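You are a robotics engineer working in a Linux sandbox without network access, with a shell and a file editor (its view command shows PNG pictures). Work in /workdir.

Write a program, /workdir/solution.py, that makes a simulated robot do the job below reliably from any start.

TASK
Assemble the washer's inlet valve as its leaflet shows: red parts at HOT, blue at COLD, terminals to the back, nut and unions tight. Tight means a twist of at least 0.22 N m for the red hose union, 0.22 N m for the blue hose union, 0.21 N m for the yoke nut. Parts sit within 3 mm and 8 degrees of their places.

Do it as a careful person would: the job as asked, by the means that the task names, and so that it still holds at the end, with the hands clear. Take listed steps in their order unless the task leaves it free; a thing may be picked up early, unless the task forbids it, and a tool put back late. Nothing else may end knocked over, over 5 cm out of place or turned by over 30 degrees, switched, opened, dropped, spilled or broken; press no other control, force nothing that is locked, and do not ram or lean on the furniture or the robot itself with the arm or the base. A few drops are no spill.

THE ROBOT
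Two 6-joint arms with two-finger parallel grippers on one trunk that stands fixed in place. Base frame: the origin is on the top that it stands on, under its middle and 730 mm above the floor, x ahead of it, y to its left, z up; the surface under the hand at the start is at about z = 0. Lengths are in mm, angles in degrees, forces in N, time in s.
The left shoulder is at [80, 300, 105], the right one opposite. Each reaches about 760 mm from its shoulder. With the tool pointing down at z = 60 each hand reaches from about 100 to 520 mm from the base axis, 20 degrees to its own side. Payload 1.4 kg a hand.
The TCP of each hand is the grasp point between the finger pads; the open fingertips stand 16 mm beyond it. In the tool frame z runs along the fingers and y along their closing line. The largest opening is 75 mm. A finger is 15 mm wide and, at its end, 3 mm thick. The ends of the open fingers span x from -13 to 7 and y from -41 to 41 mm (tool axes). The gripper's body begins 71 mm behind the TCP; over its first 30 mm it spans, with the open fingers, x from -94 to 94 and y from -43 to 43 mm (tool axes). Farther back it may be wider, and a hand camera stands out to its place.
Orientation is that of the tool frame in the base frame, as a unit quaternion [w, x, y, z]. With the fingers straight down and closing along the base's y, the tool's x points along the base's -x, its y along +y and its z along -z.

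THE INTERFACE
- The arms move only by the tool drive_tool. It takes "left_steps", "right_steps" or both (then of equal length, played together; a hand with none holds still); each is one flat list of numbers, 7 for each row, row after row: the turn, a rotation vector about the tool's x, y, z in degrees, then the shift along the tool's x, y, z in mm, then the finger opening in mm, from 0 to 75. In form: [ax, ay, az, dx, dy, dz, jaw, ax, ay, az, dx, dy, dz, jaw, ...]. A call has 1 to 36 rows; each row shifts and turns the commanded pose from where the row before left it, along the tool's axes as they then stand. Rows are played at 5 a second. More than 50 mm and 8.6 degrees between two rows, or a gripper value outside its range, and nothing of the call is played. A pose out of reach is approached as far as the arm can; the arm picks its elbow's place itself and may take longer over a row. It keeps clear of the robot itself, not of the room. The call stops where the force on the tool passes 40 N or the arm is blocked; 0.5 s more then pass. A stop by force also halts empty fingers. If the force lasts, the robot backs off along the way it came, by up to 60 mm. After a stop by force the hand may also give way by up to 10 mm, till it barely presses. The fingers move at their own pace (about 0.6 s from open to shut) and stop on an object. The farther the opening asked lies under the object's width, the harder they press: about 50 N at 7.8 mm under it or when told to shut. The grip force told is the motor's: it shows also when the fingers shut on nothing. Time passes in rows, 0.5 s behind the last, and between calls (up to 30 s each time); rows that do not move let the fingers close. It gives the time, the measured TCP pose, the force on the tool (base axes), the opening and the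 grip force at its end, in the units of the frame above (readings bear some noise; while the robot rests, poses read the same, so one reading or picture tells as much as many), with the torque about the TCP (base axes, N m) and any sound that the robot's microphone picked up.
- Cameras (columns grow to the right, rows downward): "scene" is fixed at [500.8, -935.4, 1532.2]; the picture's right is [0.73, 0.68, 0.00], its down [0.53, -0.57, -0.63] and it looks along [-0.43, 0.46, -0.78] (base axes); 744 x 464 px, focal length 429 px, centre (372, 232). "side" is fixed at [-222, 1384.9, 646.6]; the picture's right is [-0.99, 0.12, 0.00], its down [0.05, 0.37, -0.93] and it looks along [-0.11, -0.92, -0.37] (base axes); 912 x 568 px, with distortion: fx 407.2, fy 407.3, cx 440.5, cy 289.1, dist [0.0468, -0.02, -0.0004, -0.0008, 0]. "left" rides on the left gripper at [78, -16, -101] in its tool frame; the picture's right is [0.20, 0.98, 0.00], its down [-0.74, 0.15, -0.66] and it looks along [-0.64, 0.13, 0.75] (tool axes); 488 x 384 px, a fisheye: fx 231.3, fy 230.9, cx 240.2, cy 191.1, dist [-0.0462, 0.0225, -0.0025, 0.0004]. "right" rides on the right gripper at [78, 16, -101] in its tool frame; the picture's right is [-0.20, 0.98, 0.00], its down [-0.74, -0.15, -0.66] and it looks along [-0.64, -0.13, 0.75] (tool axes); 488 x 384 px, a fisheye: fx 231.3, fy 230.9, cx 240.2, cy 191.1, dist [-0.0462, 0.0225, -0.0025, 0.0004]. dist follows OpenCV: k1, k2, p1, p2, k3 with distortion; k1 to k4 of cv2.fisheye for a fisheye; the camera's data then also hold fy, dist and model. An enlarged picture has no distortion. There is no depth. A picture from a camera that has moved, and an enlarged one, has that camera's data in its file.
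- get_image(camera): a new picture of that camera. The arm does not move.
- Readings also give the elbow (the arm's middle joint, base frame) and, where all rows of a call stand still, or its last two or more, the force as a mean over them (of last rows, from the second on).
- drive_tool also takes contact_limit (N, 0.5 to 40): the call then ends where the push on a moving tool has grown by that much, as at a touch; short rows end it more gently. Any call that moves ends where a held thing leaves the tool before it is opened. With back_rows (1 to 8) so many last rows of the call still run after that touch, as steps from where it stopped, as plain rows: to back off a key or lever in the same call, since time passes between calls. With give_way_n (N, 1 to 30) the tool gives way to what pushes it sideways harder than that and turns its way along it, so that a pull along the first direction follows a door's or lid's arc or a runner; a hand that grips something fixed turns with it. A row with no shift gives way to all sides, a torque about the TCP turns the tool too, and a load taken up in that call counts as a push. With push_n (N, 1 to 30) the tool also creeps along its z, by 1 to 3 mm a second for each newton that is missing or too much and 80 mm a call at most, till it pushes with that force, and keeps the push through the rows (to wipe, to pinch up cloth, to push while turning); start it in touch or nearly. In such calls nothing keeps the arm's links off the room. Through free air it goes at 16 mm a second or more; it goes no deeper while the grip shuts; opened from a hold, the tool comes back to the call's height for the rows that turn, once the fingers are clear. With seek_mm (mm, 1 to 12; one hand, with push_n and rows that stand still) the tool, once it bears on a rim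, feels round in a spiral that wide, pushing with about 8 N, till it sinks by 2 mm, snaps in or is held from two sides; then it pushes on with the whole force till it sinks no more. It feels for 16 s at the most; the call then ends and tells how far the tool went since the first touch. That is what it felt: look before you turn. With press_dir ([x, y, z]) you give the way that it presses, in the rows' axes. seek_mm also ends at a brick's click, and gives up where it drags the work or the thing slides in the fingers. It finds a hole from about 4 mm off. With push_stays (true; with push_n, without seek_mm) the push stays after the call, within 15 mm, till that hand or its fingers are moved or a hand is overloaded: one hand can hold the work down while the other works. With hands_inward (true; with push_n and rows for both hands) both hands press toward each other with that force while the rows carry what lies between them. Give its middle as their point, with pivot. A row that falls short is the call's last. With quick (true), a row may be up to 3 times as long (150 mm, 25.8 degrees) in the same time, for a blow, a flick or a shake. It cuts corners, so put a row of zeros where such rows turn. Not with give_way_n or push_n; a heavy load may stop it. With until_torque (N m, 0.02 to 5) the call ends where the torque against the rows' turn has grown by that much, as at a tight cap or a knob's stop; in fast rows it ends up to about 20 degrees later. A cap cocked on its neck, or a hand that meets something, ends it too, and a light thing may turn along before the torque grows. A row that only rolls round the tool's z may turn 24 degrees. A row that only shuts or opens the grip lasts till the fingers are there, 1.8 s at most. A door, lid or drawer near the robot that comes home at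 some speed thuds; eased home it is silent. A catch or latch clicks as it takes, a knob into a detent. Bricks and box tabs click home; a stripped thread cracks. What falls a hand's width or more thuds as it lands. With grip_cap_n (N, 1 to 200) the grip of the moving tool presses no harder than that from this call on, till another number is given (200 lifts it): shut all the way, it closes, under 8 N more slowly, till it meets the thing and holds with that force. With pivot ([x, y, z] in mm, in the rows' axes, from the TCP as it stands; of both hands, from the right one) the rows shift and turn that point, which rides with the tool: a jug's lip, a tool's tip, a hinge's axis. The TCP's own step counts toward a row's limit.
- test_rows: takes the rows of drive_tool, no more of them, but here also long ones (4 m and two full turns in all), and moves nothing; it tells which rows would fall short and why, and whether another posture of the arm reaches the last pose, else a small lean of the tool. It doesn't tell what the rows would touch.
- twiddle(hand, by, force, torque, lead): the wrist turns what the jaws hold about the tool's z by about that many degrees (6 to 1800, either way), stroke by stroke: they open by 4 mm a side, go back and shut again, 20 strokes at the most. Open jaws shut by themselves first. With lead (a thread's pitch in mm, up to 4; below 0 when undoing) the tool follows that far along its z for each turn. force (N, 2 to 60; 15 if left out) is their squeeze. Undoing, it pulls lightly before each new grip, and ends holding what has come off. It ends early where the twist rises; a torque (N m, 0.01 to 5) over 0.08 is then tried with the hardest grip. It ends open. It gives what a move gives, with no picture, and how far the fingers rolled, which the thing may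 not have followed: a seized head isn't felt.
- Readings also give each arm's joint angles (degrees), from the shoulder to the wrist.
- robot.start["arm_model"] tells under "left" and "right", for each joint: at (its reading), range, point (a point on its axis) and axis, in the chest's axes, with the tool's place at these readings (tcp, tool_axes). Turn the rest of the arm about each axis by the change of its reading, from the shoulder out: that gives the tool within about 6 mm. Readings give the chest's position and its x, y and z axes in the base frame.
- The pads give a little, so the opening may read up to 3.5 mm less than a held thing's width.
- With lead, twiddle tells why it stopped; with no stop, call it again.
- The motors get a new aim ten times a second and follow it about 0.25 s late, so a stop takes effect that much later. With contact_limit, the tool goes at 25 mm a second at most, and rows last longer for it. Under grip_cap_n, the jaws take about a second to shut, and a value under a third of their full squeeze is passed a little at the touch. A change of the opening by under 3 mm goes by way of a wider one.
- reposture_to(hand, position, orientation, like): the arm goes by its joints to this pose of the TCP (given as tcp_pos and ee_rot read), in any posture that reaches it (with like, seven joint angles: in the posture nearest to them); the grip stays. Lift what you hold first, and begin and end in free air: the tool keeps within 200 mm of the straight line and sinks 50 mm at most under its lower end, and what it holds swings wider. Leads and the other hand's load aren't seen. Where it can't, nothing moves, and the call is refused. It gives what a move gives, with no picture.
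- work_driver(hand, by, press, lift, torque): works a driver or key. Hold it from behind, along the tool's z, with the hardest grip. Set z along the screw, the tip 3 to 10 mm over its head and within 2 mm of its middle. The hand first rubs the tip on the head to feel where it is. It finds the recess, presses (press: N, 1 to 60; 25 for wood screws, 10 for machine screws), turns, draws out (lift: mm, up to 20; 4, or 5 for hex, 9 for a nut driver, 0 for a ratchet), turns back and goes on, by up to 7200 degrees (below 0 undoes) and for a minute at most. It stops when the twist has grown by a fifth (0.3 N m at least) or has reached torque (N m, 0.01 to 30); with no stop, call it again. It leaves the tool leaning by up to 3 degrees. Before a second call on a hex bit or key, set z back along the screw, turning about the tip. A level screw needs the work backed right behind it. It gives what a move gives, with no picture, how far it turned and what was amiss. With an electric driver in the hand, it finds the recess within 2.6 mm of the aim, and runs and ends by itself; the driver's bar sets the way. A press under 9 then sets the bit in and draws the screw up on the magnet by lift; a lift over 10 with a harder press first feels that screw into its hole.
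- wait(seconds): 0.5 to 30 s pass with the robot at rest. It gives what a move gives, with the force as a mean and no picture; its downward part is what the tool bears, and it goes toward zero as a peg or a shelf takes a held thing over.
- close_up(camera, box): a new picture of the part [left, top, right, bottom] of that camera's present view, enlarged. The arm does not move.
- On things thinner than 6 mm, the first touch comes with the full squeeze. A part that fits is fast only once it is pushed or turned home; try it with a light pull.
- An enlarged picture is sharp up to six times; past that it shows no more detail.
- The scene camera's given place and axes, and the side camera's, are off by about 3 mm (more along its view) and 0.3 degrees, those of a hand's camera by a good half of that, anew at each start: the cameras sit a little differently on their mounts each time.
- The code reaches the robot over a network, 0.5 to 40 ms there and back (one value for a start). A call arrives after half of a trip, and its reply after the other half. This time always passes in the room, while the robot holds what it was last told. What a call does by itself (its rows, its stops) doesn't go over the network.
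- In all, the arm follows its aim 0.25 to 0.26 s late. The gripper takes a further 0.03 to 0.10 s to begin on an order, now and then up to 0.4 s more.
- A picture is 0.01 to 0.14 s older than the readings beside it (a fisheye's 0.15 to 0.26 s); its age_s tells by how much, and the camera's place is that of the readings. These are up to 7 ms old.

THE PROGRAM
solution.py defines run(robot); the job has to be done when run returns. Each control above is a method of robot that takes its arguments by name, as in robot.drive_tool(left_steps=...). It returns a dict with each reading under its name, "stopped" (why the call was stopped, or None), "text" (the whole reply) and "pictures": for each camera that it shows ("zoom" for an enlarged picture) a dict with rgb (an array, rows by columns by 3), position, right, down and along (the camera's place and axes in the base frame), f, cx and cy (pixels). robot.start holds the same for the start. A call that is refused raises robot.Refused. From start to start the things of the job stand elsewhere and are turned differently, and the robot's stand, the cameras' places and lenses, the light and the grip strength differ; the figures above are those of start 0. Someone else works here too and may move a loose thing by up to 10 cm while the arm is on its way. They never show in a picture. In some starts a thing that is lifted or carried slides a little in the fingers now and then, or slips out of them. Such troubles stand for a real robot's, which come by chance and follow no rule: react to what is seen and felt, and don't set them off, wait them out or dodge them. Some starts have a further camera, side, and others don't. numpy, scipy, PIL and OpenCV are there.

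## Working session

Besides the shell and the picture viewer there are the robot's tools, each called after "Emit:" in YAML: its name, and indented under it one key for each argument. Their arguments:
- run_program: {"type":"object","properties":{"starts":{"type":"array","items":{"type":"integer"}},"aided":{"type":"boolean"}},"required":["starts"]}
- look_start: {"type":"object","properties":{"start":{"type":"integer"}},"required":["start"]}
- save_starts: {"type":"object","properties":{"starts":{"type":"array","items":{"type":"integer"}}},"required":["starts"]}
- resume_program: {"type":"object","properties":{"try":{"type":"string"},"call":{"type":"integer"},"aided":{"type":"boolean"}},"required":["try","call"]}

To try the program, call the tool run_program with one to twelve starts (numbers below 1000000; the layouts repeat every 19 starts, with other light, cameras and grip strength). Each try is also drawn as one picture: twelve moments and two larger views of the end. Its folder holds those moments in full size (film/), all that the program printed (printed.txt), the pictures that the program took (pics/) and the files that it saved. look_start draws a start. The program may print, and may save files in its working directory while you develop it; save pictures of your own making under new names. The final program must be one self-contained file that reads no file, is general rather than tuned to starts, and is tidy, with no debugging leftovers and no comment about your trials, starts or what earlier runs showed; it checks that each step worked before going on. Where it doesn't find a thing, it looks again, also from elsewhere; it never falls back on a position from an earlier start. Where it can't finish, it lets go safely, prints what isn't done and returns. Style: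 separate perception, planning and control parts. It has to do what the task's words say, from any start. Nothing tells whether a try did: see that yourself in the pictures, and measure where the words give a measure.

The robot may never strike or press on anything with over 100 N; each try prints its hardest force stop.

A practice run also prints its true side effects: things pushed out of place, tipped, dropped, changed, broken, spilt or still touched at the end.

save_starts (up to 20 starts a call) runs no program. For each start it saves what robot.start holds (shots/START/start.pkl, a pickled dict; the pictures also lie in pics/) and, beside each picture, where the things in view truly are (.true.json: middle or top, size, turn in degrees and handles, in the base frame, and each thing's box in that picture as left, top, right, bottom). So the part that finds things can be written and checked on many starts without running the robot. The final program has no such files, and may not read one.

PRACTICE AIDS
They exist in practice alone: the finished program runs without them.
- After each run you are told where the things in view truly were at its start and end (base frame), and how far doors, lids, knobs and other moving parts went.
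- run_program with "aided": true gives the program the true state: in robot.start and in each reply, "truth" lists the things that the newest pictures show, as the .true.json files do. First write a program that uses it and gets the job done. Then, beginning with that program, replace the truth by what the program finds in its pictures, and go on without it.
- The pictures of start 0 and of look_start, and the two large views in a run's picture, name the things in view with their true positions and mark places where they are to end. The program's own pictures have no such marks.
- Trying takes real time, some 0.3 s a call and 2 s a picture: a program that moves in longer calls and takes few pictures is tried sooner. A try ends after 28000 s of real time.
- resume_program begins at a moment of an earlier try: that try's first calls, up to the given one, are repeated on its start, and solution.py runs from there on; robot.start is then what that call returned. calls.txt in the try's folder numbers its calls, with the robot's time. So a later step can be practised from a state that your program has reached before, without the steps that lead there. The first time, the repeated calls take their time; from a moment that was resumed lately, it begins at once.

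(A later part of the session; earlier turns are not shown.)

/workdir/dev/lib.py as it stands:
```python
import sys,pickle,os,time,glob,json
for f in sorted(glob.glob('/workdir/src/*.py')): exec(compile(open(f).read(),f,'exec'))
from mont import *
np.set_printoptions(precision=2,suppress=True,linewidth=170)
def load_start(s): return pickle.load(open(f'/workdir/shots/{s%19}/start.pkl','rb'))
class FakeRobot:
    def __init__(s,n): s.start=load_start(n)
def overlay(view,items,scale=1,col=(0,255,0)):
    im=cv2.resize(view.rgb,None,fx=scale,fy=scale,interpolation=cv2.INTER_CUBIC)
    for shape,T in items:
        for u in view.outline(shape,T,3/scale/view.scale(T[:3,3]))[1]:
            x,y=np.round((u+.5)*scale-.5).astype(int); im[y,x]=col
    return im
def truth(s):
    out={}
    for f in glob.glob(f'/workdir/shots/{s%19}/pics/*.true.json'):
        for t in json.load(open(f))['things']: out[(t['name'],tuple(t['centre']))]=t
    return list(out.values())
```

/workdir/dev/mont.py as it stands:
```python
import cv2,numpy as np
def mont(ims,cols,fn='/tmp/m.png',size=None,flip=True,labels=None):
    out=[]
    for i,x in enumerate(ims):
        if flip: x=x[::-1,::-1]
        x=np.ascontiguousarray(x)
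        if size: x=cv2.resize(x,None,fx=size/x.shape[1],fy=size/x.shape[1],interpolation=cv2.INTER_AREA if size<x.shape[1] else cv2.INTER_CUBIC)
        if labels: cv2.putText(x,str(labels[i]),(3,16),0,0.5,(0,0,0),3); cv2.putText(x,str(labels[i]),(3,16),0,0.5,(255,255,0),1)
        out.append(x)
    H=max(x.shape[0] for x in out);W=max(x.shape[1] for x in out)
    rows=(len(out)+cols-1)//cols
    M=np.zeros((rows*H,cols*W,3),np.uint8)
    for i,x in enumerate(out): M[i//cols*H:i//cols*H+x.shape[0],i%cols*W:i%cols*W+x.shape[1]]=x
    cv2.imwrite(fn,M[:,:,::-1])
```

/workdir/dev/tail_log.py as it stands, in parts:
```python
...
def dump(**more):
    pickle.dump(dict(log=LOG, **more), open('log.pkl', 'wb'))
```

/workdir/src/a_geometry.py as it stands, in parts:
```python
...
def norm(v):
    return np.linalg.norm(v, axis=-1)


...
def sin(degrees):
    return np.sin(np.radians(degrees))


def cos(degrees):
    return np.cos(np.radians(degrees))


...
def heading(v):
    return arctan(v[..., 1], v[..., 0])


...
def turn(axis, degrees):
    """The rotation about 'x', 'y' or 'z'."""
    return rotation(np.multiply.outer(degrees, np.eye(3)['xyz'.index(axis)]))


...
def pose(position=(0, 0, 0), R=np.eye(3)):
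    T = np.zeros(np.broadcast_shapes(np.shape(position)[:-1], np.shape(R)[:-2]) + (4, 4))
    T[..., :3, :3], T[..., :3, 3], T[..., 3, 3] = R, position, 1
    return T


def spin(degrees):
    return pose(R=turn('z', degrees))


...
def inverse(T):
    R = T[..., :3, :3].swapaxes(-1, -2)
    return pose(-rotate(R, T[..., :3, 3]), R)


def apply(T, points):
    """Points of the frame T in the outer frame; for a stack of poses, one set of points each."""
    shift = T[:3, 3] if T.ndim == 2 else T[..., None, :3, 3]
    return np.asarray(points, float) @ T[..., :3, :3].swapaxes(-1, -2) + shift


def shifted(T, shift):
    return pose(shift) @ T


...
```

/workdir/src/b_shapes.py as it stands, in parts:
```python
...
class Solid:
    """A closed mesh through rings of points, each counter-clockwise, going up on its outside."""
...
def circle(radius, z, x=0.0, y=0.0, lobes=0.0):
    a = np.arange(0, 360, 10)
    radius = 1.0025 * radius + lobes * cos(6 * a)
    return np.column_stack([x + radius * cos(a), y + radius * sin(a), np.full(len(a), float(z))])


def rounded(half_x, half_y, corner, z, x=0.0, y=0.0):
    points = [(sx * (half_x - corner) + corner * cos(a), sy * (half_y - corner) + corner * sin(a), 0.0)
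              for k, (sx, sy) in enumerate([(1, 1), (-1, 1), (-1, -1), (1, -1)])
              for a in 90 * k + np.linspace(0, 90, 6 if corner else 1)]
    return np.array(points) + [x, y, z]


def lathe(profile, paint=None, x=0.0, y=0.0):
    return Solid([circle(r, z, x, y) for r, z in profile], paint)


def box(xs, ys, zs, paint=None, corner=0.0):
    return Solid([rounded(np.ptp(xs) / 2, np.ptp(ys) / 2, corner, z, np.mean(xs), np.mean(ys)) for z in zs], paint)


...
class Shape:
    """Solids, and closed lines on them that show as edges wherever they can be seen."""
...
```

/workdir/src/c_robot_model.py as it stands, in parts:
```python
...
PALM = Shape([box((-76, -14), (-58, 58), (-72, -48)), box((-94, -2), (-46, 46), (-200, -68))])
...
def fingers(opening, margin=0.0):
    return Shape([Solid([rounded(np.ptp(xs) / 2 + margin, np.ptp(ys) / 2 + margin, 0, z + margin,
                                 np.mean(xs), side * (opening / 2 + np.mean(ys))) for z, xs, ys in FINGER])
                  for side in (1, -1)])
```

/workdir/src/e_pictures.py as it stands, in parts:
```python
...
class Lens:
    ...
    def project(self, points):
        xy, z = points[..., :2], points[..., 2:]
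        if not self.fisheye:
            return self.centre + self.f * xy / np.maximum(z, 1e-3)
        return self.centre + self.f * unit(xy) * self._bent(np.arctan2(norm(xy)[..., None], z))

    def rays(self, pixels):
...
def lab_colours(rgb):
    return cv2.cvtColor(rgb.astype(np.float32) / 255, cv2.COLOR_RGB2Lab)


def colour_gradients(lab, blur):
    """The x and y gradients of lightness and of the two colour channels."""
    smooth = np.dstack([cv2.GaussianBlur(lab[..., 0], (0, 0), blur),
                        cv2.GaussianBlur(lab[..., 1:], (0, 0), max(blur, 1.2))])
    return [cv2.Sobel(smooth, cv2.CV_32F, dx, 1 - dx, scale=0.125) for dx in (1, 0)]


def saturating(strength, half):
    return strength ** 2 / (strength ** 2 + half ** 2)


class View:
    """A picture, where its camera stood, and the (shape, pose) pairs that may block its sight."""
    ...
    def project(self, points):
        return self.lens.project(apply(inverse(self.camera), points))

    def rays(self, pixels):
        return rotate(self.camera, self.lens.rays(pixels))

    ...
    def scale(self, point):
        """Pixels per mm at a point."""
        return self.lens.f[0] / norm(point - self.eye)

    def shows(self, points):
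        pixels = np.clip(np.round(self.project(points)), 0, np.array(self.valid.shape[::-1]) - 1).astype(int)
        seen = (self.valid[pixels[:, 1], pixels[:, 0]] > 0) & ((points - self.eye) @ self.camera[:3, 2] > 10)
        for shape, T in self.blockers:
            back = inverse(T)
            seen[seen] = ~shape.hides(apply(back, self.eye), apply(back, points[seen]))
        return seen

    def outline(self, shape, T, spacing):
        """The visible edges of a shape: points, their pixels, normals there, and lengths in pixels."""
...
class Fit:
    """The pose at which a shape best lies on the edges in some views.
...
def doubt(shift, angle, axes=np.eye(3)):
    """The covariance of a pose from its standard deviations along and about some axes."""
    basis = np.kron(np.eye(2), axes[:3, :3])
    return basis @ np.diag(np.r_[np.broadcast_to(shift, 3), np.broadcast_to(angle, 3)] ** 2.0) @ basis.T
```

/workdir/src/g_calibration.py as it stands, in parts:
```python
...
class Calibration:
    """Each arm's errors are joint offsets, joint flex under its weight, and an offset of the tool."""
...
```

Emit:
run_program:
  starts: [12,5]
  aided: true

```text
start 12: the program ran to its end; ended at 123 s after 114 calls; force stops 0; side effects: none; picture: runs/011_start12/film.png
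truly, at the start (base frame, mm): diaphragm middle [330.0, 328.0, 20.0], turned 116.0 degrees; plunger middle [367.0, 183.0, 26.0], turned 169.0 degrees; plunger guide middle [394.0, 364.0, 35.0], turned -109.0 degrees; red coil middle [468.0, -249.0, 29.0], turned -130.0 degrees; strainer middle [484.0, 332.0, 28.0], turned 120.0 degrees; hose washer middle [239.0, 210.0, 22.0], turned -90.0 degrees; diaphragm middle [354.0, -379.0, 20.0], turned 18.0 degrees; plunger middle [368.0, -327.0, 26.0], turned -175.0 degrees; plunger guide middle [229.0, -298.0, 35.0], turned -14.0 degrees; blue coil middle [316.0, 404.0, 29.0], turned 126.0 degrees; strainer middle [231.0, -34.0, 28.0], turned 167.0 degrees; hose washer middle [239.0, -170.0, 22.0], turned -90.0 degrees; coil yoke middle [229.0, 95.0, 22.0], turned -90.0 degrees; red hose union middle [201.0, -235.0, 35.0], turned 10.0 degrees; blue hose union middle [192.0, 356.0, 35.0], turned 28.0 degrees; yoke nut middle [169.0, -32.0, 21.0], turned -35.0 degrees
truly, at the end (base frame, mm): diaphragm middle [330.0, 328.0, 20.0], turned 116.0 degrees; plunger middle [367.0, 183.0, 26.0], turned 169.0 degrees; plunger guide middle [394.0, 364.0, 35.0], turned -109.0 degrees; red coil middle [468.0, -249.0, 29.0], turned -130.0 degrees; strainer middle [484.0, 332.0, 28.0], turned 120.0 degrees; diaphragm middle [354.0, -379.0, 20.0], turned 18.0 degrees; plunger middle [368.0, -327.0, 26.0], turned -175.0 degrees; plunger guide middle [229.0, -298.0, 35.0], turned -14.0 degrees; blue coil middle [316.0, 404.0, 29.0], turned 125.0 degrees; strainer middle [231.0, -34.0, 28.0], turned 167.0 degrees; hose washer middle [239.0, -170.0, 22.0], turned -90.0 degrees; coil yoke middle [229.0, 95.0, 22.0], turned -90.0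 degrees; red hose union middle [201.0, -235.0, 35.0], turned 10.0 degrees; blue hose union middle [233.0, 306.0, 35.0], turned 33.0 degrees; yoke nut middle [169.0, -32.0, 21.0], turned -35.0 degrees; dryer ball middle [232.0, -611.0, 26.0], turned -176.0 degrees
ut of reach, approached as far as the arm can: row 1 (row 1: the arm would meet the robot's body; short by 3.0 mm and 7.0 degrees)
   [77] drive_tool left hand out of reach, approached as far as the arm can: row 1 (row 1: the arm would meet the robot's body; short by 7.0 mm and 8.0 degrees)
blue hose union 15
   [87] drive_tool left hand out of reach, approached as far as the arm can: row 10 (row 10: the arm would meet the robot's body; short by 1.0 mm and 6.0 degrees)
   [89] drive_tool left hand out of reach, approached as far as the arm can: row 1 (row 1: the arm would meet the robot's body; short by 2.0 mm and 7.0 degrees)
   [91] drive_tool left hand out of reach, approached as far as the arm can: row 1 (row 1: the arm would meet the robot's body; short by 6.0 mm and 8.0 degrees)
left valve 0.83 [ 0.51  0.18 -0.77 -0.09  0.05  0.13] q [-32.92   0.8  104.75  46.12  13.93 -32.4 ]
left valve 0.85 [ 0.72  0.89  0.08 -0.06  0.1   0.02] q [-48.84  19.9   75.33  71.14 -10.09 -46.82]
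left valve 0.85 [ 0.94  0.92  0.01 -0.01  0.16  0.35] q [-48.66  -2.11 107.87  45.05 -12.01 -81.72]
left valve 0.81 [-0.54 -0.91  0.71 -0.02  0.09 -0.44] q [-59.25  16.56  85.29  64.83 -22.69  22.85]
left valve 0.75 [ 0.4   0.46  0.25 -0.32 -0.05 -0.17] q [-50.33  -1.12 106.79  48.22  -7.75  72.01]
left valve 0.74 [-0.23  0.65 -0.46 -0.32 -0.07  0.14] q [-26.28  21.74  77.52  71.31  28.11  16.59]
survey [455.45 -86.93  20.  ] 124 14.08928237908391 [ 11.13  25.8   65.09  79.75 -27.22  62.93] [ 423.38 -118.27  191.71]
survey [ 455.45 -306.93   20.  ] 155 14.08928237908391 [-21.37  13.65  82.02  77.74 -27.46  60.63] [ 408.28 -320.    189.69]
survey [ 295.45 -306.93   20.  ] 182 8.670041229102727 [-26.67  -4.13 106.25  80.92 -19.81  74.01] [ 304.87 -317.59  159.12]
Traceback (most recent call last):
  File "solution.py", line 891, in run
    try: experiment(Spy(robot))
         ~~~~~~~~~~^^^^^^^^^^^^
  File "solution.py", line 869, in experiment
    i = np.argmin(slant - 0.15 * eyes[:, 2] + 0.1 * norm(arm.readings_for(tools) - arm.q))
ValueError: attempt to get argmin of an empty sequence

start 5: the program ran to its end; ended at 155 s after 136 calls; force stops 0; side effects: none; picture: runs/011_start5/film.png
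truly, at the start (base frame, mm): diaphragm middle [172.0, 203.0, 20.0], turned 45.0 degrees; plunger middle [312.0, 455.0, 26.0], turned 177.0 degrees; plunger guide middle [295.0, 287.0, 35.0], turned -127.0 degrees; red coil middle [521.0, -253.0, 17.0], turned 119.0 degrees; strainer middle [481.0, 439.0, 28.0], turned -52.0 degrees; hose washer middle [239.0, 260.0, 22.0], turned -90.0 degrees; diaphragm middle [141.0, -66.0, 8.0], turned -53.0 degrees; plunger middle [409.0, -207.0, 26.0], turned -38.0 degrees; plunger guide middle [396.0, -265.0, 35.0], turned -112.0 degrees; blue coil middle [262.0, 408.0, 29.0], turned -84.0 degrees; strainer middle [173.0, 100.0, 28.0], turned -62.0 degrees; coil yoke middle [229.0, 145.0, 22.0], turned -90.0 degrees; red hose union middle [192.0, -209.0, 35.0], turned -175.0 degrees; blue hose union middle [341.0, 395.0, 35.0], turned -61.0 degrees; yoke nut middle [244.0, 30.0, 21.0], turned -151.0 degrees; valve body middle [372.0, 70.0, 60.0], turned -90.0 degrees
truly, at the end (base frame, mm): diaphragm middle [172.0, 203.0, 20.0], turned 45.0 degrees; plunger middle [312.0, 455.0, 26.0], turned 177.0 degrees; plunger guide middle [295.0, 287.0, 35.0], turned -127.0 degrees; red coil middle [521.0, -253.0, 17.0], turned 119.0 degrees; strainer middle [481.0, 439.0, 28.0], turned -52.0 degrees; hose washer middle [239.0, 260.0, 22.0], turned -90.0 degrees; diaphragm middle [141.0, -66.0, 8.0], turned -53.0 degrees; plunger middle [409.0, -207.0, 26.0], turned -38.0 degrees; plunger guide middle [396.0, -265.0, 35.0], turned -112.0 degrees; blue coil middle [262.0, 408.0, 29.0], turned -84.0 degrees; strainer middle [173.0, 100.0, 28.0], turned -62.0 degrees; hose washer middle [239.0, -120.0, 22.0], turned -90.0 degrees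; coil yoke middle [229.0, 145.0, 22.0], turned -90.0 degrees; red hose union middle [192.0, -209.0, 35.0], turned -175.0 degrees; blue hose union middle [341.0, 395.0, 35.0], turned -61.0 degrees; yoke nut middle [244.0, 30.0, 21.0], turned -151.0 degrees
0.11 -0.25  0.07 -0.29] q [-44.18  -3.95 109.96  52.11  -6.52  73.53]
survey [468.98 -38.03  20.  ] 98 14.089282379083912 [ 21.16  17.43  77.95  65.4  -18.63  95.35] [428.77 -59.64 189.37]
survey [ 468.98 -258.03   20.  ] 133 14.089282379083912 [ -8.79   1.31  97.26  63.35 -20.18  93.38] [ 423.73 -259.52  188.59]
survey [ 308.98 -258.03   20.  ] 166 8.67004122910273 [-13.81  -0.86 103.99  82.59 -19.61  76.11] [ 320.34 -267.27  156.77]
   [95] drive_tool right hand out of reach, approached as far as the arm can: row 11 (row 11: the arm would meet the robot's body; short by 14.0 mm and 8.0 degrees)
survey [ 148.98 -258.03   20.  ] 4 27.121384755690162 [ 16.26 -29.34 126.79  84.16  -3.12  32.43] [ 152.89 -239.29  125.95]
survey [148.98 -38.03  20.  ] 171 14.089282379083906 [ 41.31  -8.11 105.29  83.9  -26.92  48.72] [149.44 -84.6  188.03]
survey [308.98 -38.03  20.  ] 159 14.08928237908391 [ 24.06   6.63  90.44  79.01 -27.5   58.04] [290.44 -79.87 190.36]
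real 140.56685853004456 115.3
red coil 0
diaphragm 0
plunger 0
plunger guide 15
hose washer 0
red hose union 15
   [118] drive_tool right hand out of reach, approached as far as the arm can: row 10 (row 10: the arm would meet the robot's body; short by 1.0 mm and 8.0 degrees)
   [120] drive_tool right hand out of reach, approached as far as the arm can: row 1 (row 1: the arm would meet the robot's body; short by 2.0 mm and 7.0 degrees)
   [122] drive_tool right hand out of reach, approached as far as the arm can: row 1 (row 1: the arm would meet the robot's body; short by 6.0 mm and 8.0 degrees)
yoke nut 0
right valve 0.65 [-0.27  0.27 -0.28 -0.02  0.04  0.05] q [ 55.96  15.36  88.36  52.54   7.36 -73.88]
right valve 0.74 [-0.29 -0.71  0.06 -0.09  0.17 -0.02] q [ 63.85  35.5   58.55  75.03  23.09 -28.06]
right valve 0.76 [-0.57  0.36  0.64  0.37  0.08  0.05] q [50.87 35.8  52.88 77.53  1.17  1.68]
right valve 0.77 [ 0.06  0.21 -0.19  0.35 -0.03 -0.24] q [ 37.45  37.36  54.13  77.36 -21.48  30.77]
right valve 0.84 [-0.46  0.28  0.05  0.01  0.12  0.01] q [44.12 18.19 84.11 54.31 -6.9  76.52]
right valve 0.84 [-0.48 -0.07 -0.37 -0.08  0.17 -0.  ] q [44.13 18.25 83.71 54.47 -6.33 76.53]
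real 182.91374945640564 155.3 [377.53  71.45  45.99] {1: array([ 0.45,  0.41, -0.36, -1.27, -0.34, -0.09,  0.  , -0.02,  0.06,  0.17, -0.37,  0.  , -0.82, -0.49, -0.04, -0.09, -0.25,  0.07]), -1: array([-0.49,  0.78, -0.61, -1.22, -0.44, -0.82,  0.  , -0.02,  0.01,  0.77, -0.83,  0.  , -0.81,  0.38, -0.46, -0.03, -0.05, -0.07])}
```

```bash
cd /workdir/dev && cat >> lib.py <<'EOF'
def load_log(name):
    D=pickle.load(open(glob.glob(f'/workdir/runs/{name}*/log.pkl')[0],'rb'))
    return D
def view_of(e,tool=None):
    d=dict(e['data']);d['rgb']=cv2.imdecode(d['rgb'],1)
    tool=e['tool'] if tool is None else tool
    return View(d,tool@e['mount'],[(fingers(e['opening'],0.5),tool),(PALM,tool)])
EOF
python3 -c "
from lib import *
D=load_log('011_start5');L=D['log']
S=[e for e in L if e['tag']=='survey' and 'dist' not in e['data']]
mont([view_of(e).rgb for e in S],4)
S=[e for e in L if e['tag']=='survey' and 'dist' in e['data']]
mont([view_of(e).rgb for e in S],4,fn='/tmp/m2.png')
"; grep -v "out of reach" ../runs/011_start5/printed.txt | head -44
```

```text
left [295.15  87.28 208.07] 0.8089388142278351 [366.67  76.26  45.21]
left valve 0.82 [-0.44 -0.05 -1.43 -0.04  0.01 -0.04] q [-38.03   8.56  78.91  81.44  -0.42  -2.42]
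left valve 0.8 [ 1.65 -0.12  1.67 -0.33 -0.4  -0.  ] q [-61.    -0.56  99.89  68.06 -27.33 -24.96]
left valve 0.84 [-2.37 -1.15 -3.01  0.13  0.42 -0.13] q [-34.78 -18.81 114.79  53.29   3.6  -30.3 ]
left valve 0.77 [-1.6   0.33 -0.3   0.08 -0.09 -0.21] q [-41.58 -20.64 117.66  53.    -5.37  25.65]
left valve 0.76 [ 0.23 -0.29 -0.43 -0.31 -0.13 -0.02] q [-14.44  -3.56 101.46  67.45  27.34  22.54]
left valve 0.69 [-0.45 -1.4  -0.36 -0.44 -0.12 -0.28] q [-16.43 -11.24 109.98  61.1   23.67  80.16]
left valve 0.8 [-0.78 -1.6   0.27 -0.18  0.25  0.26] q [-56.03  -7.89 106.22  59.98 -23.24 -80.52]
[375.92  68.44  46.78] -0.2951198996016148 [ 0.    0.49 -0.39 -1.24 -0.25 -0.04  0.   -0.02  0.02  0.3  -0.21  0.   -0.67 -0.57  0.03 -0.14 -0.28  0.08]
right [297.39 -51.74 211.56] 0.6248872212377599 [369.85  62.76  43.63]
right valve 0.73 [ 0.04  0.35 -0.06  0.06 -0.35 -0.07] q [51.64  9.72 85.09 61.71  1.25  2.49]
right valve 0.64 [-1.83  2.5  -0.49  0.19  0.23  0.25] q [ 38.45  17.5   74.02  70.39 -16.79 -42.89]
right valve 0.69 [ 2.87 -1.28  1.25 -0.15 -0.36 -0.26] q [ 55.21  17.97  71.21  73.48   7.53 -65.42]
right valve 0.62 [-0.5   0.76  0.14  0.21 -0.1   0.12] q [ 35.8    6.86  93.06  57.18 -19.73 -74.33]
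right valve 0.79 [-0.59  1.12  0.15  0.07  0.14 -0.09] q [63.54 20.65 69.43 72.83 18.72 45.99]
right valve 0.78 [-1.31  1.02  0.82 -0.12  0.09 -0.08] q [65.07 12.39 84.58 60.95 22.26 77.37]
right valve 0.83 [-0.04 -0.44 -0.38  0.22  0.2   0.1 ] q [45.82 22.79 62.55 76.23 -7.23 68.77]
[378.02  71.05  45.91] 0.2409062670556476 [-0.59  0.86 -0.89 -1.18 -0.52 -1.01  0.   -0.03  0.07  0.62 -0.78  0.   -0.68  0.21 -0.48 -0.09 -0.07 -0.05]
real 51.265891551971436 43.4
survey [469.02 181.05  20.  ] 126 14.08928237908391 [  2.17  20.36  73.27  80.84  27.76 -60.58] [429.79 206.55 190.12]
survey [469.02 401.05  20.  ] 131 14.089282379083906 [ 32.56  19.13  75.57  80.13  27.63 -61.38] [421.82 403.58 187.31]
survey [309.02 401.05  20.  ] 169 8.670041229102717 [ 44.39   2.77 100.52  82.46  20.55 -75.96] [312.76 414.46 155.34]
survey [149.02 401.05  20.  ] 60 8.670041229102722 [ 81.4  -12.25 123.87  84.43  13.94 -40.57] [144.26 414.93 114.56]
survey [149.02 181.05  20.  ] 70 8.670041229102722 [-13.09 -19.32 128.29  83.09  17.87 -57.58] [160.04 190.01 117.23]
survey [309.02 181.05  20.  ] 171 14.08928237908391 [  0.75 -25.3  118.16  73.48  24.59 -79.85] [265.26 196.95 187.72]
real 71.04528665542603 56.1
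diaphragm 0
plunger 0
plunger guide 15
strainer 0
hose washer 0
blue coil 5
strainer 0
coil yoke 0
blue hose union 15
left valve 0.86 [-0.14 -0.54  0.   -0.08  0.15 -0.13] q [-28.26  -2.71 108.81  51.16   7.42 -74.07]
left valve 0.85 [ 0.03  0.1  -0.92 -0.04  0.09 -0.19] q [-41.88  15.42  82.1   72.5   -9.73 -44.72]
left valve 0.83 [ 0.43 -0.39  0.01 -0.31 -0.26 -0.23] q [-20.21  14.57  87.71  68.78  22.64 -25.76]
left valve 0.84 [ 0.08  0.09  0.53 -0.15 -0.23 -0.08] q [-36.92  10.82  88.43  67.12   0.83  -0.63]
left valve 0.75 [ 0.12  0.68 -0.41 -0.46 -0.06 -0.02] q [-31.72  14.34  83.42  72.16  10.08  43.56]
left valve 0.76 [-1.06 -0.58  0.11 -0.25  0.07 -0.29] q [-44.18  -3.95 109.96  52.11  -6.52  73.53]
survey [468.98 -38.03  20.  ] 98 14.089282379083912 [ 21.16  17.43  77.95  65.4  -18.63  95.35] [428.77 -59.64 189.37]
survey [ 468.98 -258.03   20.  ] 133 14.089282379083912 [ -8.79   1.31  97.26  63.35 -20.18  93.38] [ 423.73 -259.52  188.59]
survey [ 308.98 -258.03   20.  ] 166 8.67004122910273 [-13.81  -0.86 103.99  82.59 -19.61  76.11] [ 320.34 -267.27  156.77]
```

View /tmp/m.png

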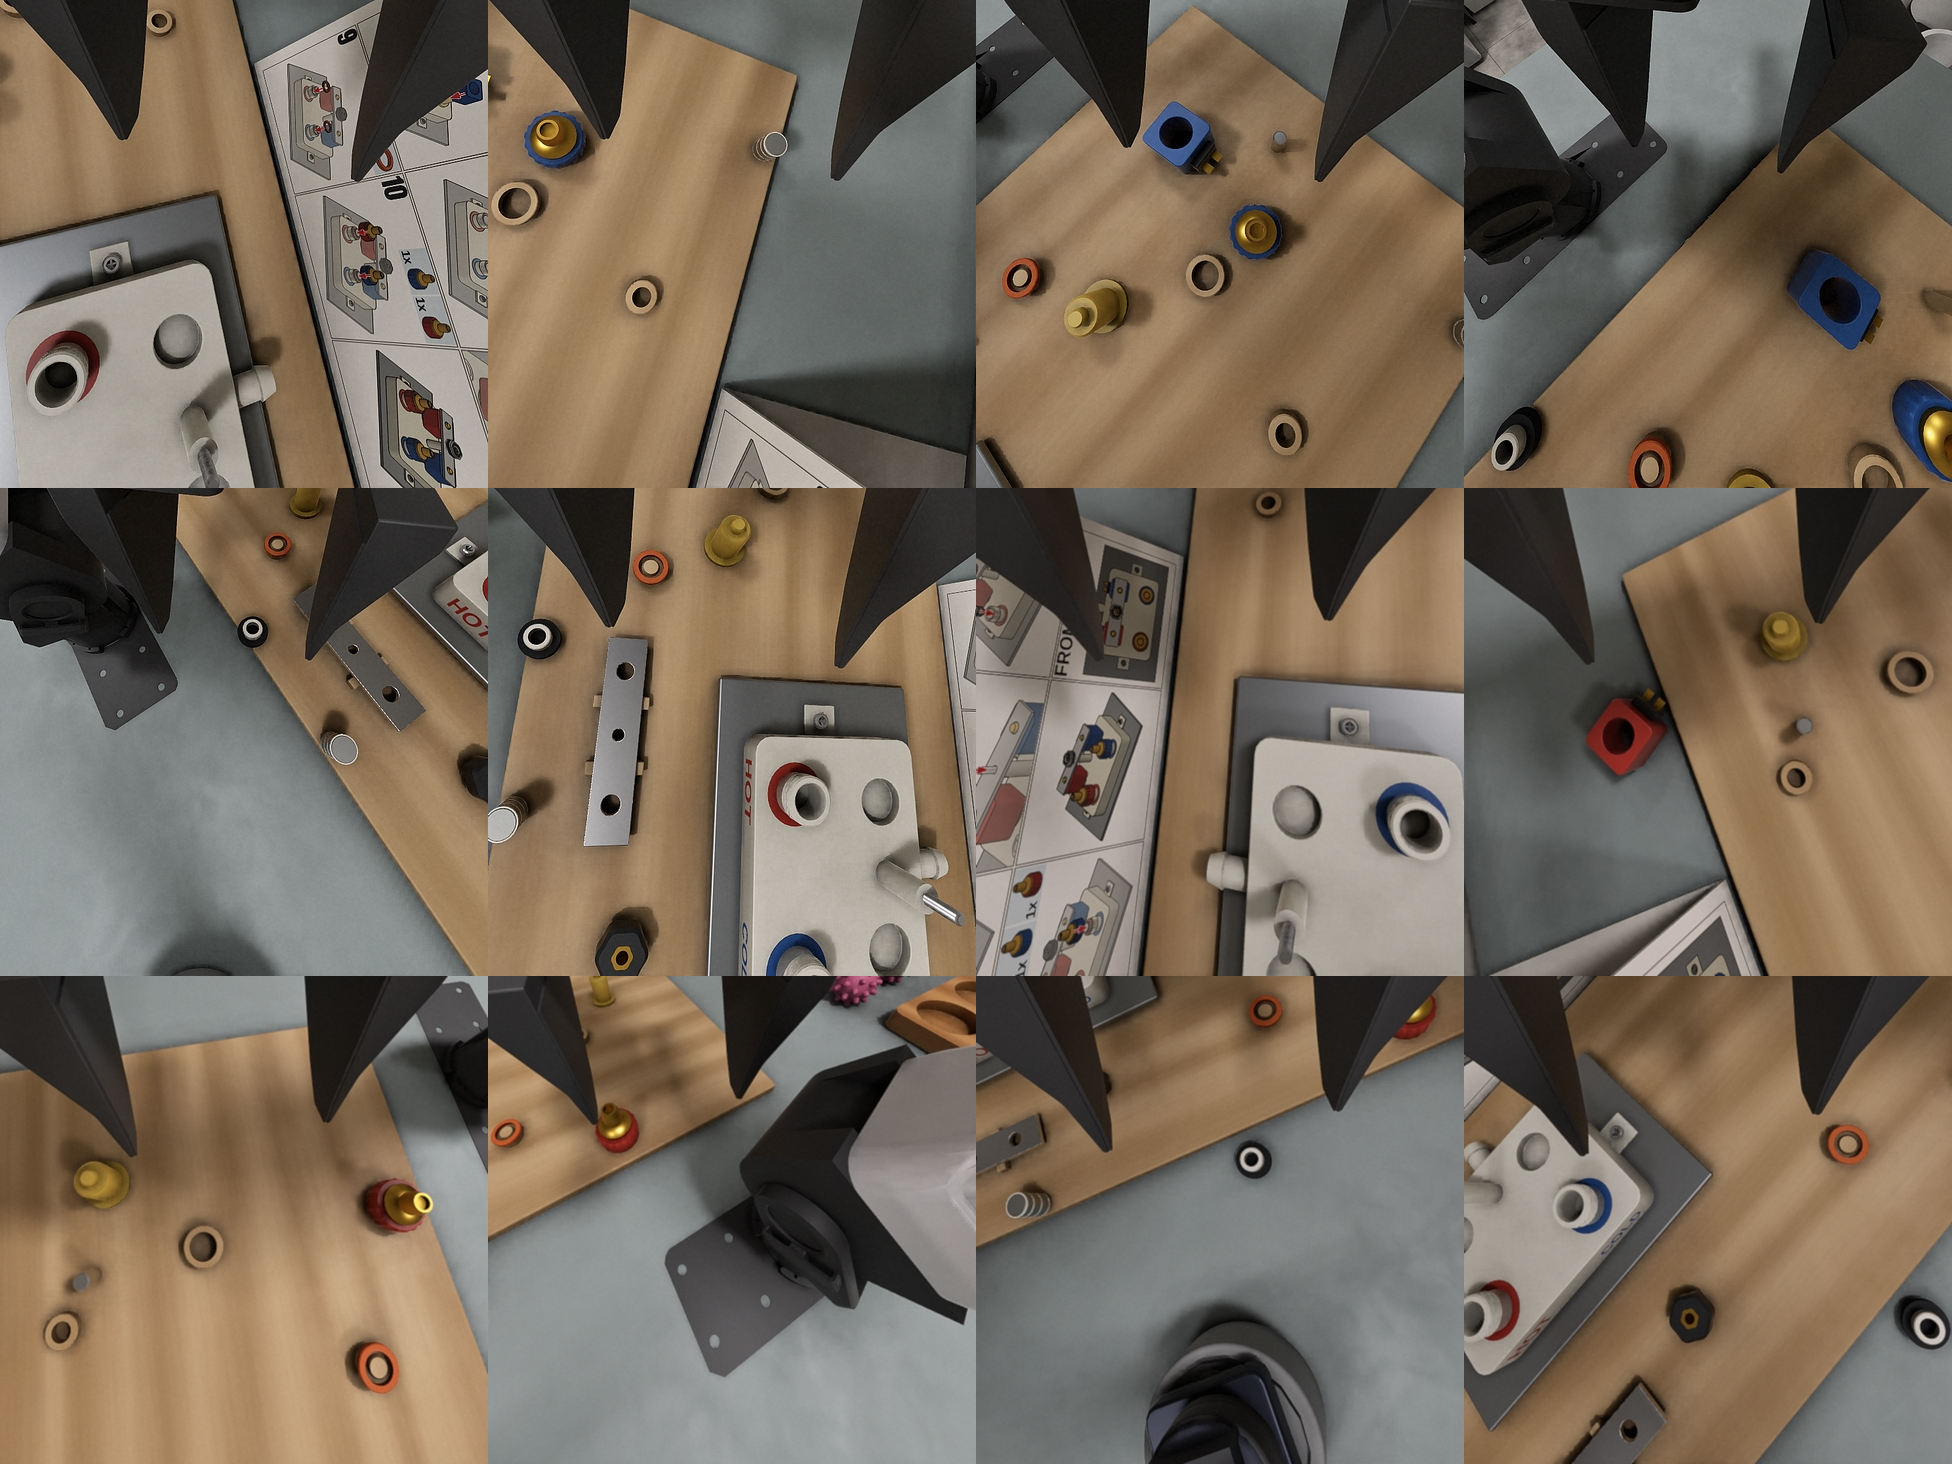

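View /tmp/m2.png

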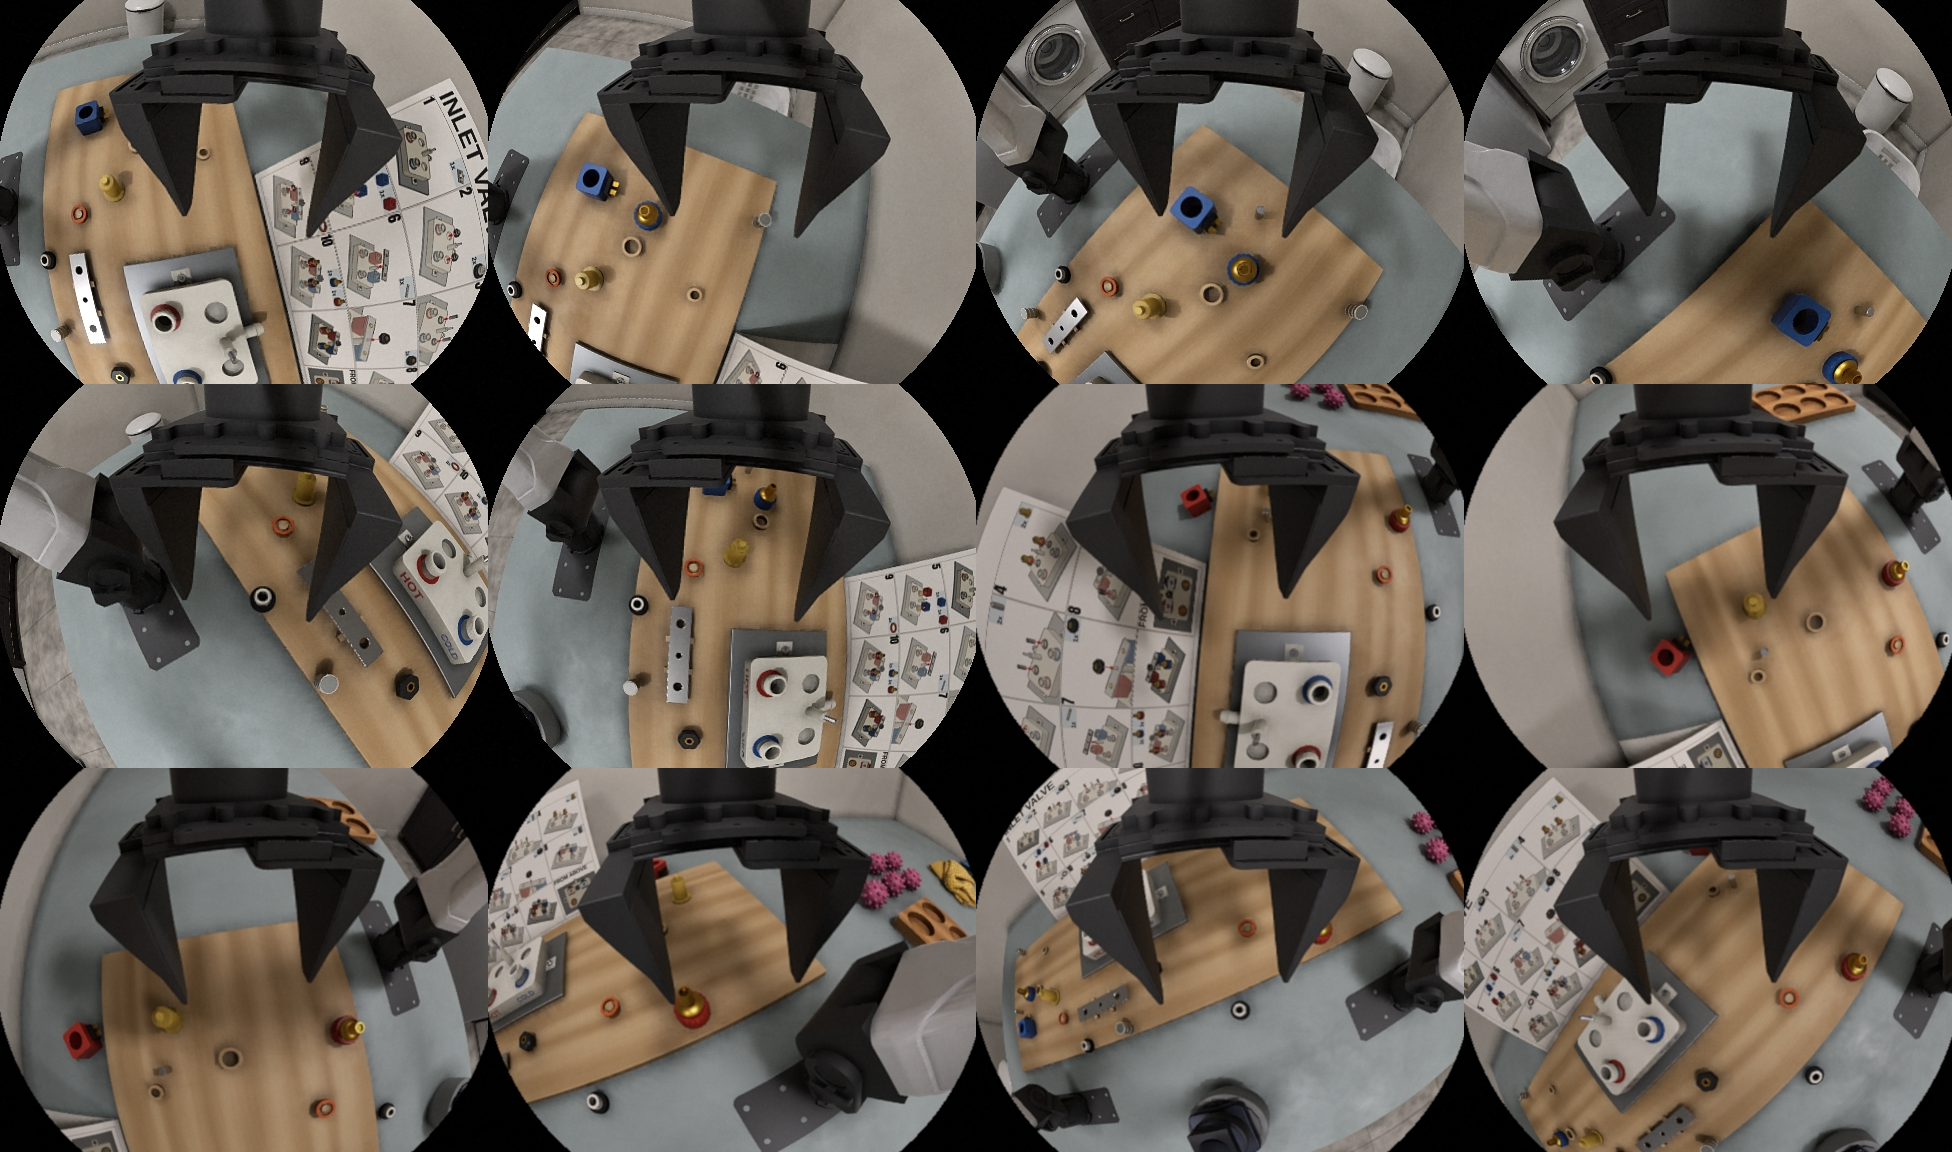

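```bash
cd /workdir/dev && cat > pm.py <<'EOF'
from lib import *
M={}
M['diaphragm']=(dict(r=13,h=7.4,cr=8.3,H=15.05,b=5.35,c=0.5),lambda p:Shape([lathe([(p['r'],0),(p['r'],p['h'])],'black'),lathe([(p['cr'],p['h']),(p['cr'],p['H']-p['c']),(p['cr']-p['c'],p['H']),(p['b'],p['H']),(p['b'],p['h'])],'white')],[circle(p['cr'],p['h']),circle(p['b'],p['H']),circle(p['b'],p['h'])]))
M['plunger']=(dict(r=5,H=28,c=.8,c0=.8),lambda p:Shape([lathe([(p['r']-p['c0'],0),(p['r'],p['c0']),(p['r'],p['H']-p['c']),(p['r']-p['c'],p['H'])],'steel')],[circle(p['r'],p['H']-p['c'])]))
M['plunger guide']=(dict(r=16,h=4,tr=11,th=38,tc=1.,tcz=2.,pr=4.7,H=46,c=1,cz=2.5),lambda p:Shape([lathe([(p['r'],0),(p['r'],p['h']),(p['tr'],p['h']),(p['tr'],p['th']-p['tcz']),(p['tr']-p['tc'],p['th']),(p['pr'],p['th']),(p['pr'],p['H']-p['cz']),(p['pr']-p['c'],p['H'])],'yellow')],[circle(p['r'],p['h']),circle(p['tr']-p['tc'],p['th'])]))
def strainer(p):
    zs=[p['z0']+k*p['dz'] for k in range(4)]
    return Shape([lathe([(p['ri'],0),(p['ri'],p['H'])],'steel')]+[lathe([(p['r'],z),(p['r'],z+p['t'])],'white') for z in zs],[circle(p['ri'],p['H'])]+[circle(p['ri'],z+p['t']) for z in zs[:3]])
M['strainer']=(dict(r=8.5,H=31,ri=7.9,z0=.5,dz=9.5,t=1.4),strainer)
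M['hose washer']=(dict(r=12.5,ri=8.7,H=3.5,c=.5),lambda p:Shape([lathe([(p['ri'],0),(p['r'],0),(p['r'],p['H']-p['c']),(p['r']-p['c'],p['H']),(p['ri'],p['H']),(p['ri'],0.01)],'orange')],[circle(p['ri'],p['H']),circle(p['ri'],0.02)]))
M['hose union']=(dict(r=17.8,h=15,c=2.,cz=2.5,dr=13.6,dz=21,nr=6,bz=24,b2=7.2,b1z=26,b2z=38.5,tr=5.9,H=45,bi=4.4,r0=17.8,ri=14),lambda p:Shape([lathe([(p['r0'],0),(p['r'],p['h']),(p['r']-p['c'],p['h']+p['cz'])],'red'),lathe([(p['dr'],p['h']+p['cz']),(p['dr'],p['dz']),(p['nr'],p['bz']),(p['b2'],p['b1z']),(p['b2'],p['b2z']),(p['tr'],p['H'])],'brass')],[circle(p['dr'],p['dz']),circle(p['bi'],p['H']),circle(p['ri'],0)]))
M['yoke nut']=(dict(r=13.4,a=.75,z0=6,h=15.3,c=1.6,cr=8,H=17,ir=5.5,ia=.35,b=3.2),lambda p:Shape([Solid([circle(p['cr'],0),circle(p['cr'],p['z0']),circle(p['r'],p['z0'],lobes=p['a']),circle(p['r'],p['h'],lobes=p['a']),circle(p['r']-p['c'],p['H'],lobes=p['a'])],'black')],[circle(p['ir'],p['H'],lobes=p['ia']),circle(p['b'],p['H'])]))
M['coil']=(dict(w=19,cr=5,H=33.7,b=11.9,f=.5,ty=10.1,tx=25.4,t0=14,t1=26),lambda p:Shape([Solid([rounded(p['w']-d,p['w']-d,p['cr']-d,z) for d,z in((p['f'],0),(0,p['f']),(0,p['H']-p['f']),(p['f'],p['H']))],'red'),box((19,p['tx']),(-p['ty'],p['ty']),(p['t0'],p['t1']),'black')],[circle(p['b'],p['H']),rounded(p['w']-.2,p['w']-.2,p['cr'],p['H']-.1)]))
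M['coil yoke']=(dict(l=62,w=13,H=4,hy=40,hr=5.45,c=3.4),lambda p:Shape([box((-p['w'],p['w']),(-p['l'],p['l']),(p['H']-.3,p['H']),'steel')],[circle(p['hr'],p['H'],0,p['hy']),circle(p['hr'],p['H'],0,-p['hy']),circle(p['c'],p['H'])]))
def kind(n): return n.replace('red ','').replace('blue ','')
def truth_pose(t):
    k=kind(t['name']);R=turn('z',t['yaw']+90) if k in('coil','coil yoke') else turn('z',t['yaw'])
    c=np.array(t['centre'],float)-(R@[7.5,0,0] if k=='coil' else 0);c[2]=t['foot_top_z'][0]
    return pose(c,R)
def ori_maps(view,cell):
    im=cv2.resize(view.rgb,None,fx=1/cell,fy=1/cell,interpolation=cv2.INTER_AREA)
    gx,gy=colour_gradients(lab_colours(im),.7)
    return [np.pad(saturating(np.maximum(norm(gx*cos(a)+gy*sin(a))-1.5*norm(gy*cos(a)-gx*sin(a)),0),2),60) for a in range(0,180,15)]
def search(sh,view,Ts,rng=20):
    sc=view.scale(Ts[0][:3,3]);cell=max(1,round(sc*.7));R=min(59,int(rng*sc/cell))
    maps=ori_maps(view,cell);res=[]
    for T in Ts:
        P,uv,n,w=view.outline(sh,T,2.)
        if len(P)<10: continue
        c=np.round((uv+.5)/cell-.5).astype(int)+60;b=np.round(heading(n)/15).astype(int)%12
        S=np.zeros((2*R+1,2*R+1),np.float32)
        for (x,y),k,ww in zip(c,b,w): S+=ww*maps[k][y-R:y+R+1,x-R:x+R+1]
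        S/=w.sum()+1e-9;j,i=np.unravel_index(S.argmax(),S.shape)
        ray=view.rays(view.project(T[:3,3])+np.array([i-R,j-R])*cell)
        res.append((S.max(),pose(view.eye+ray*norm(T[:3,3]-view.eye),T[:3,:3])))
    res.sort(key=lambda r:-r[0]);return res
EOF
cat > u2.py <<'EOF'
from pm import *
D=load_log('011_start5');L=D['log'];cal=Calibration();cal.errors=D['errors'];obs=[];ims=[]
for e in L:
    if e['tag']=='valve' or 'dist' in e['data']: continue
    tool=cal.tool(e['side'],e['q']);v=view_of(e,tool)
    for t in D['truth']:
        k=kind(t['name'])
        if k not in M: continue
        sh=M[k][1](M[k][0]);T=shifted(truth_pose(t),[8,1,0])
        if not v.shows(apply(T,sh.vertices[::7]*1.4)).all(): continue
        Ts=[T@spin(a) for a in (range(0,60,10) if k=='yoke nut' else [0])]
        r=search(sh,v,Ts,12)
        f=Fit(sh,r[0][1],[v],doubt(5,.3),(1.5,.8,.5,.3))
        print(e['tag'],e['side'],k,round(float(r[0][0]),2),round(f.score,2),f.pose[:3,3]-truth_pose(t)[:3,3],T[:2,3],'q',e['q'][[1,5]].round())
        obs.append((e,k,t,inverse(v.camera)@f.pose,f.score))
pickle.dump(obs,open('/tmp/obs5.pkl','wb'))
EOF
python3 u2.py
```

```text
survey 1 strainer 0.61 0.58 [ 5.32  5.08 -0.75] [489. 440.] q [ 19. -61.]
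survey 1 plunger 0.57 0.62 [ 3.34  3.11 -0.43] [320. 456.] q [  3. -76.]
survey 1 plunger guide 0.73 0.72 [4.43 5.72 3.06] [303. 288.] q [  3. -76.]
survey 1 hose washer 0.89 0.63 [ 3.36  3.79 -0.76] [247. 261.] q [  3. -76.]
survey 1 hose union 0.78 0.7 [3.4  3.29 2.36] [349. 396.] q [  3. -76.]
survey 1 coil 0.77 0.75 [ 2.92  0.59 -1.18] [262.54 408.22] q [-12. -41.]
survey 1 diaphragm 0.96 0.83 [ 5.54  1.1  -1.55] [180. 204.] q [-19. -58.]
survey 1 hose washer 0.89 0.63 [ 5.69  1.69 -1.3 ] [247. 261.] q [-19. -58.]
survey 1 strainer 0.61 0.53 [5.66 0.63 0.98] [181. 101.] q [-19. -58.]
survey 1 coil yoke 0.77 0.77 [ 5.38  0.86 -1.06] [237. 146.] q [-19. -58.]
survey 1 diaphragm 0.94 0.8 [ 7.44  2.48 -0.84] [180. 204.] q [-25. -80.]
survey 1 plunger guide 0.69 0.65 [5.68 0.21 5.26] [303. 288.] q [-25. -80.]
survey 1 coil yoke 0.84 0.88 [ 8.05  2.7  -2.99] [237. 146.] q [-25. -80.]
survey -1 coil 0.81 0.76 [ 7.56 -1.07 -2.57] [ 535.56 -248.36] q [ 1. 93.]
survey -1 plunger 0.63 0.56 [ 7.13 -1.58 -2.73] [ 417. -206.] q [ 1. 93.]
survey -1 plunger guide 0.62 0.53 [ 7.56 -0.73  5.82] [ 404. -264.] q [ 1. 93.]
survey -1 plunger 0.45 0.51 [ 7.52 -2.12 -3.5 ] [ 417. -206.] q [-1. 76.]
survey -1 plunger guide 0.69 0.57 [ 6.2  -1.27  3.71] [ 404. -264.] q [-1. 76.]
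survey -1 hose washer 0.94 0.64 [ 6.64 -1.77 -3.75] [ 247. -119.] q [-1. 76.]
survey -1 hose union 0.7 0.55 [ 9.12 -2.75  1.08] [ 200. -208.] q [-1. 76.]
survey -1 diaphragm 0.95 0.78 [ 9.34  3.75 -2.52] [149. -65.] q [-8. 49.]
survey -1 strainer 0.66 0.49 [8.61 1.93 2.68] [181. 101.] q [-8. 49.]
survey -1 hose washer 0.89 0.72 [ 9.27  3.2  -0.49] [ 247. -119.] q [-8. 49.]
survey -1 hose washer 0.94 0.86 [10.46  1.41  1.78] [ 247. -119.] q [ 7. 58.]
survey -1 yoke nut 0.83 0.78 [10.48 -0.73  2.79] [252.  31.] q [ 7. 58.]
part -1 plunger guide 0.67 0.37 [7.58 1.23 1.25] [ 404. -264.] q [17. 73.]
part -1 hose union 0.7 0.27 [7.35 0.87 3.27] [ 200. -208.] q [-22. -64.]
```

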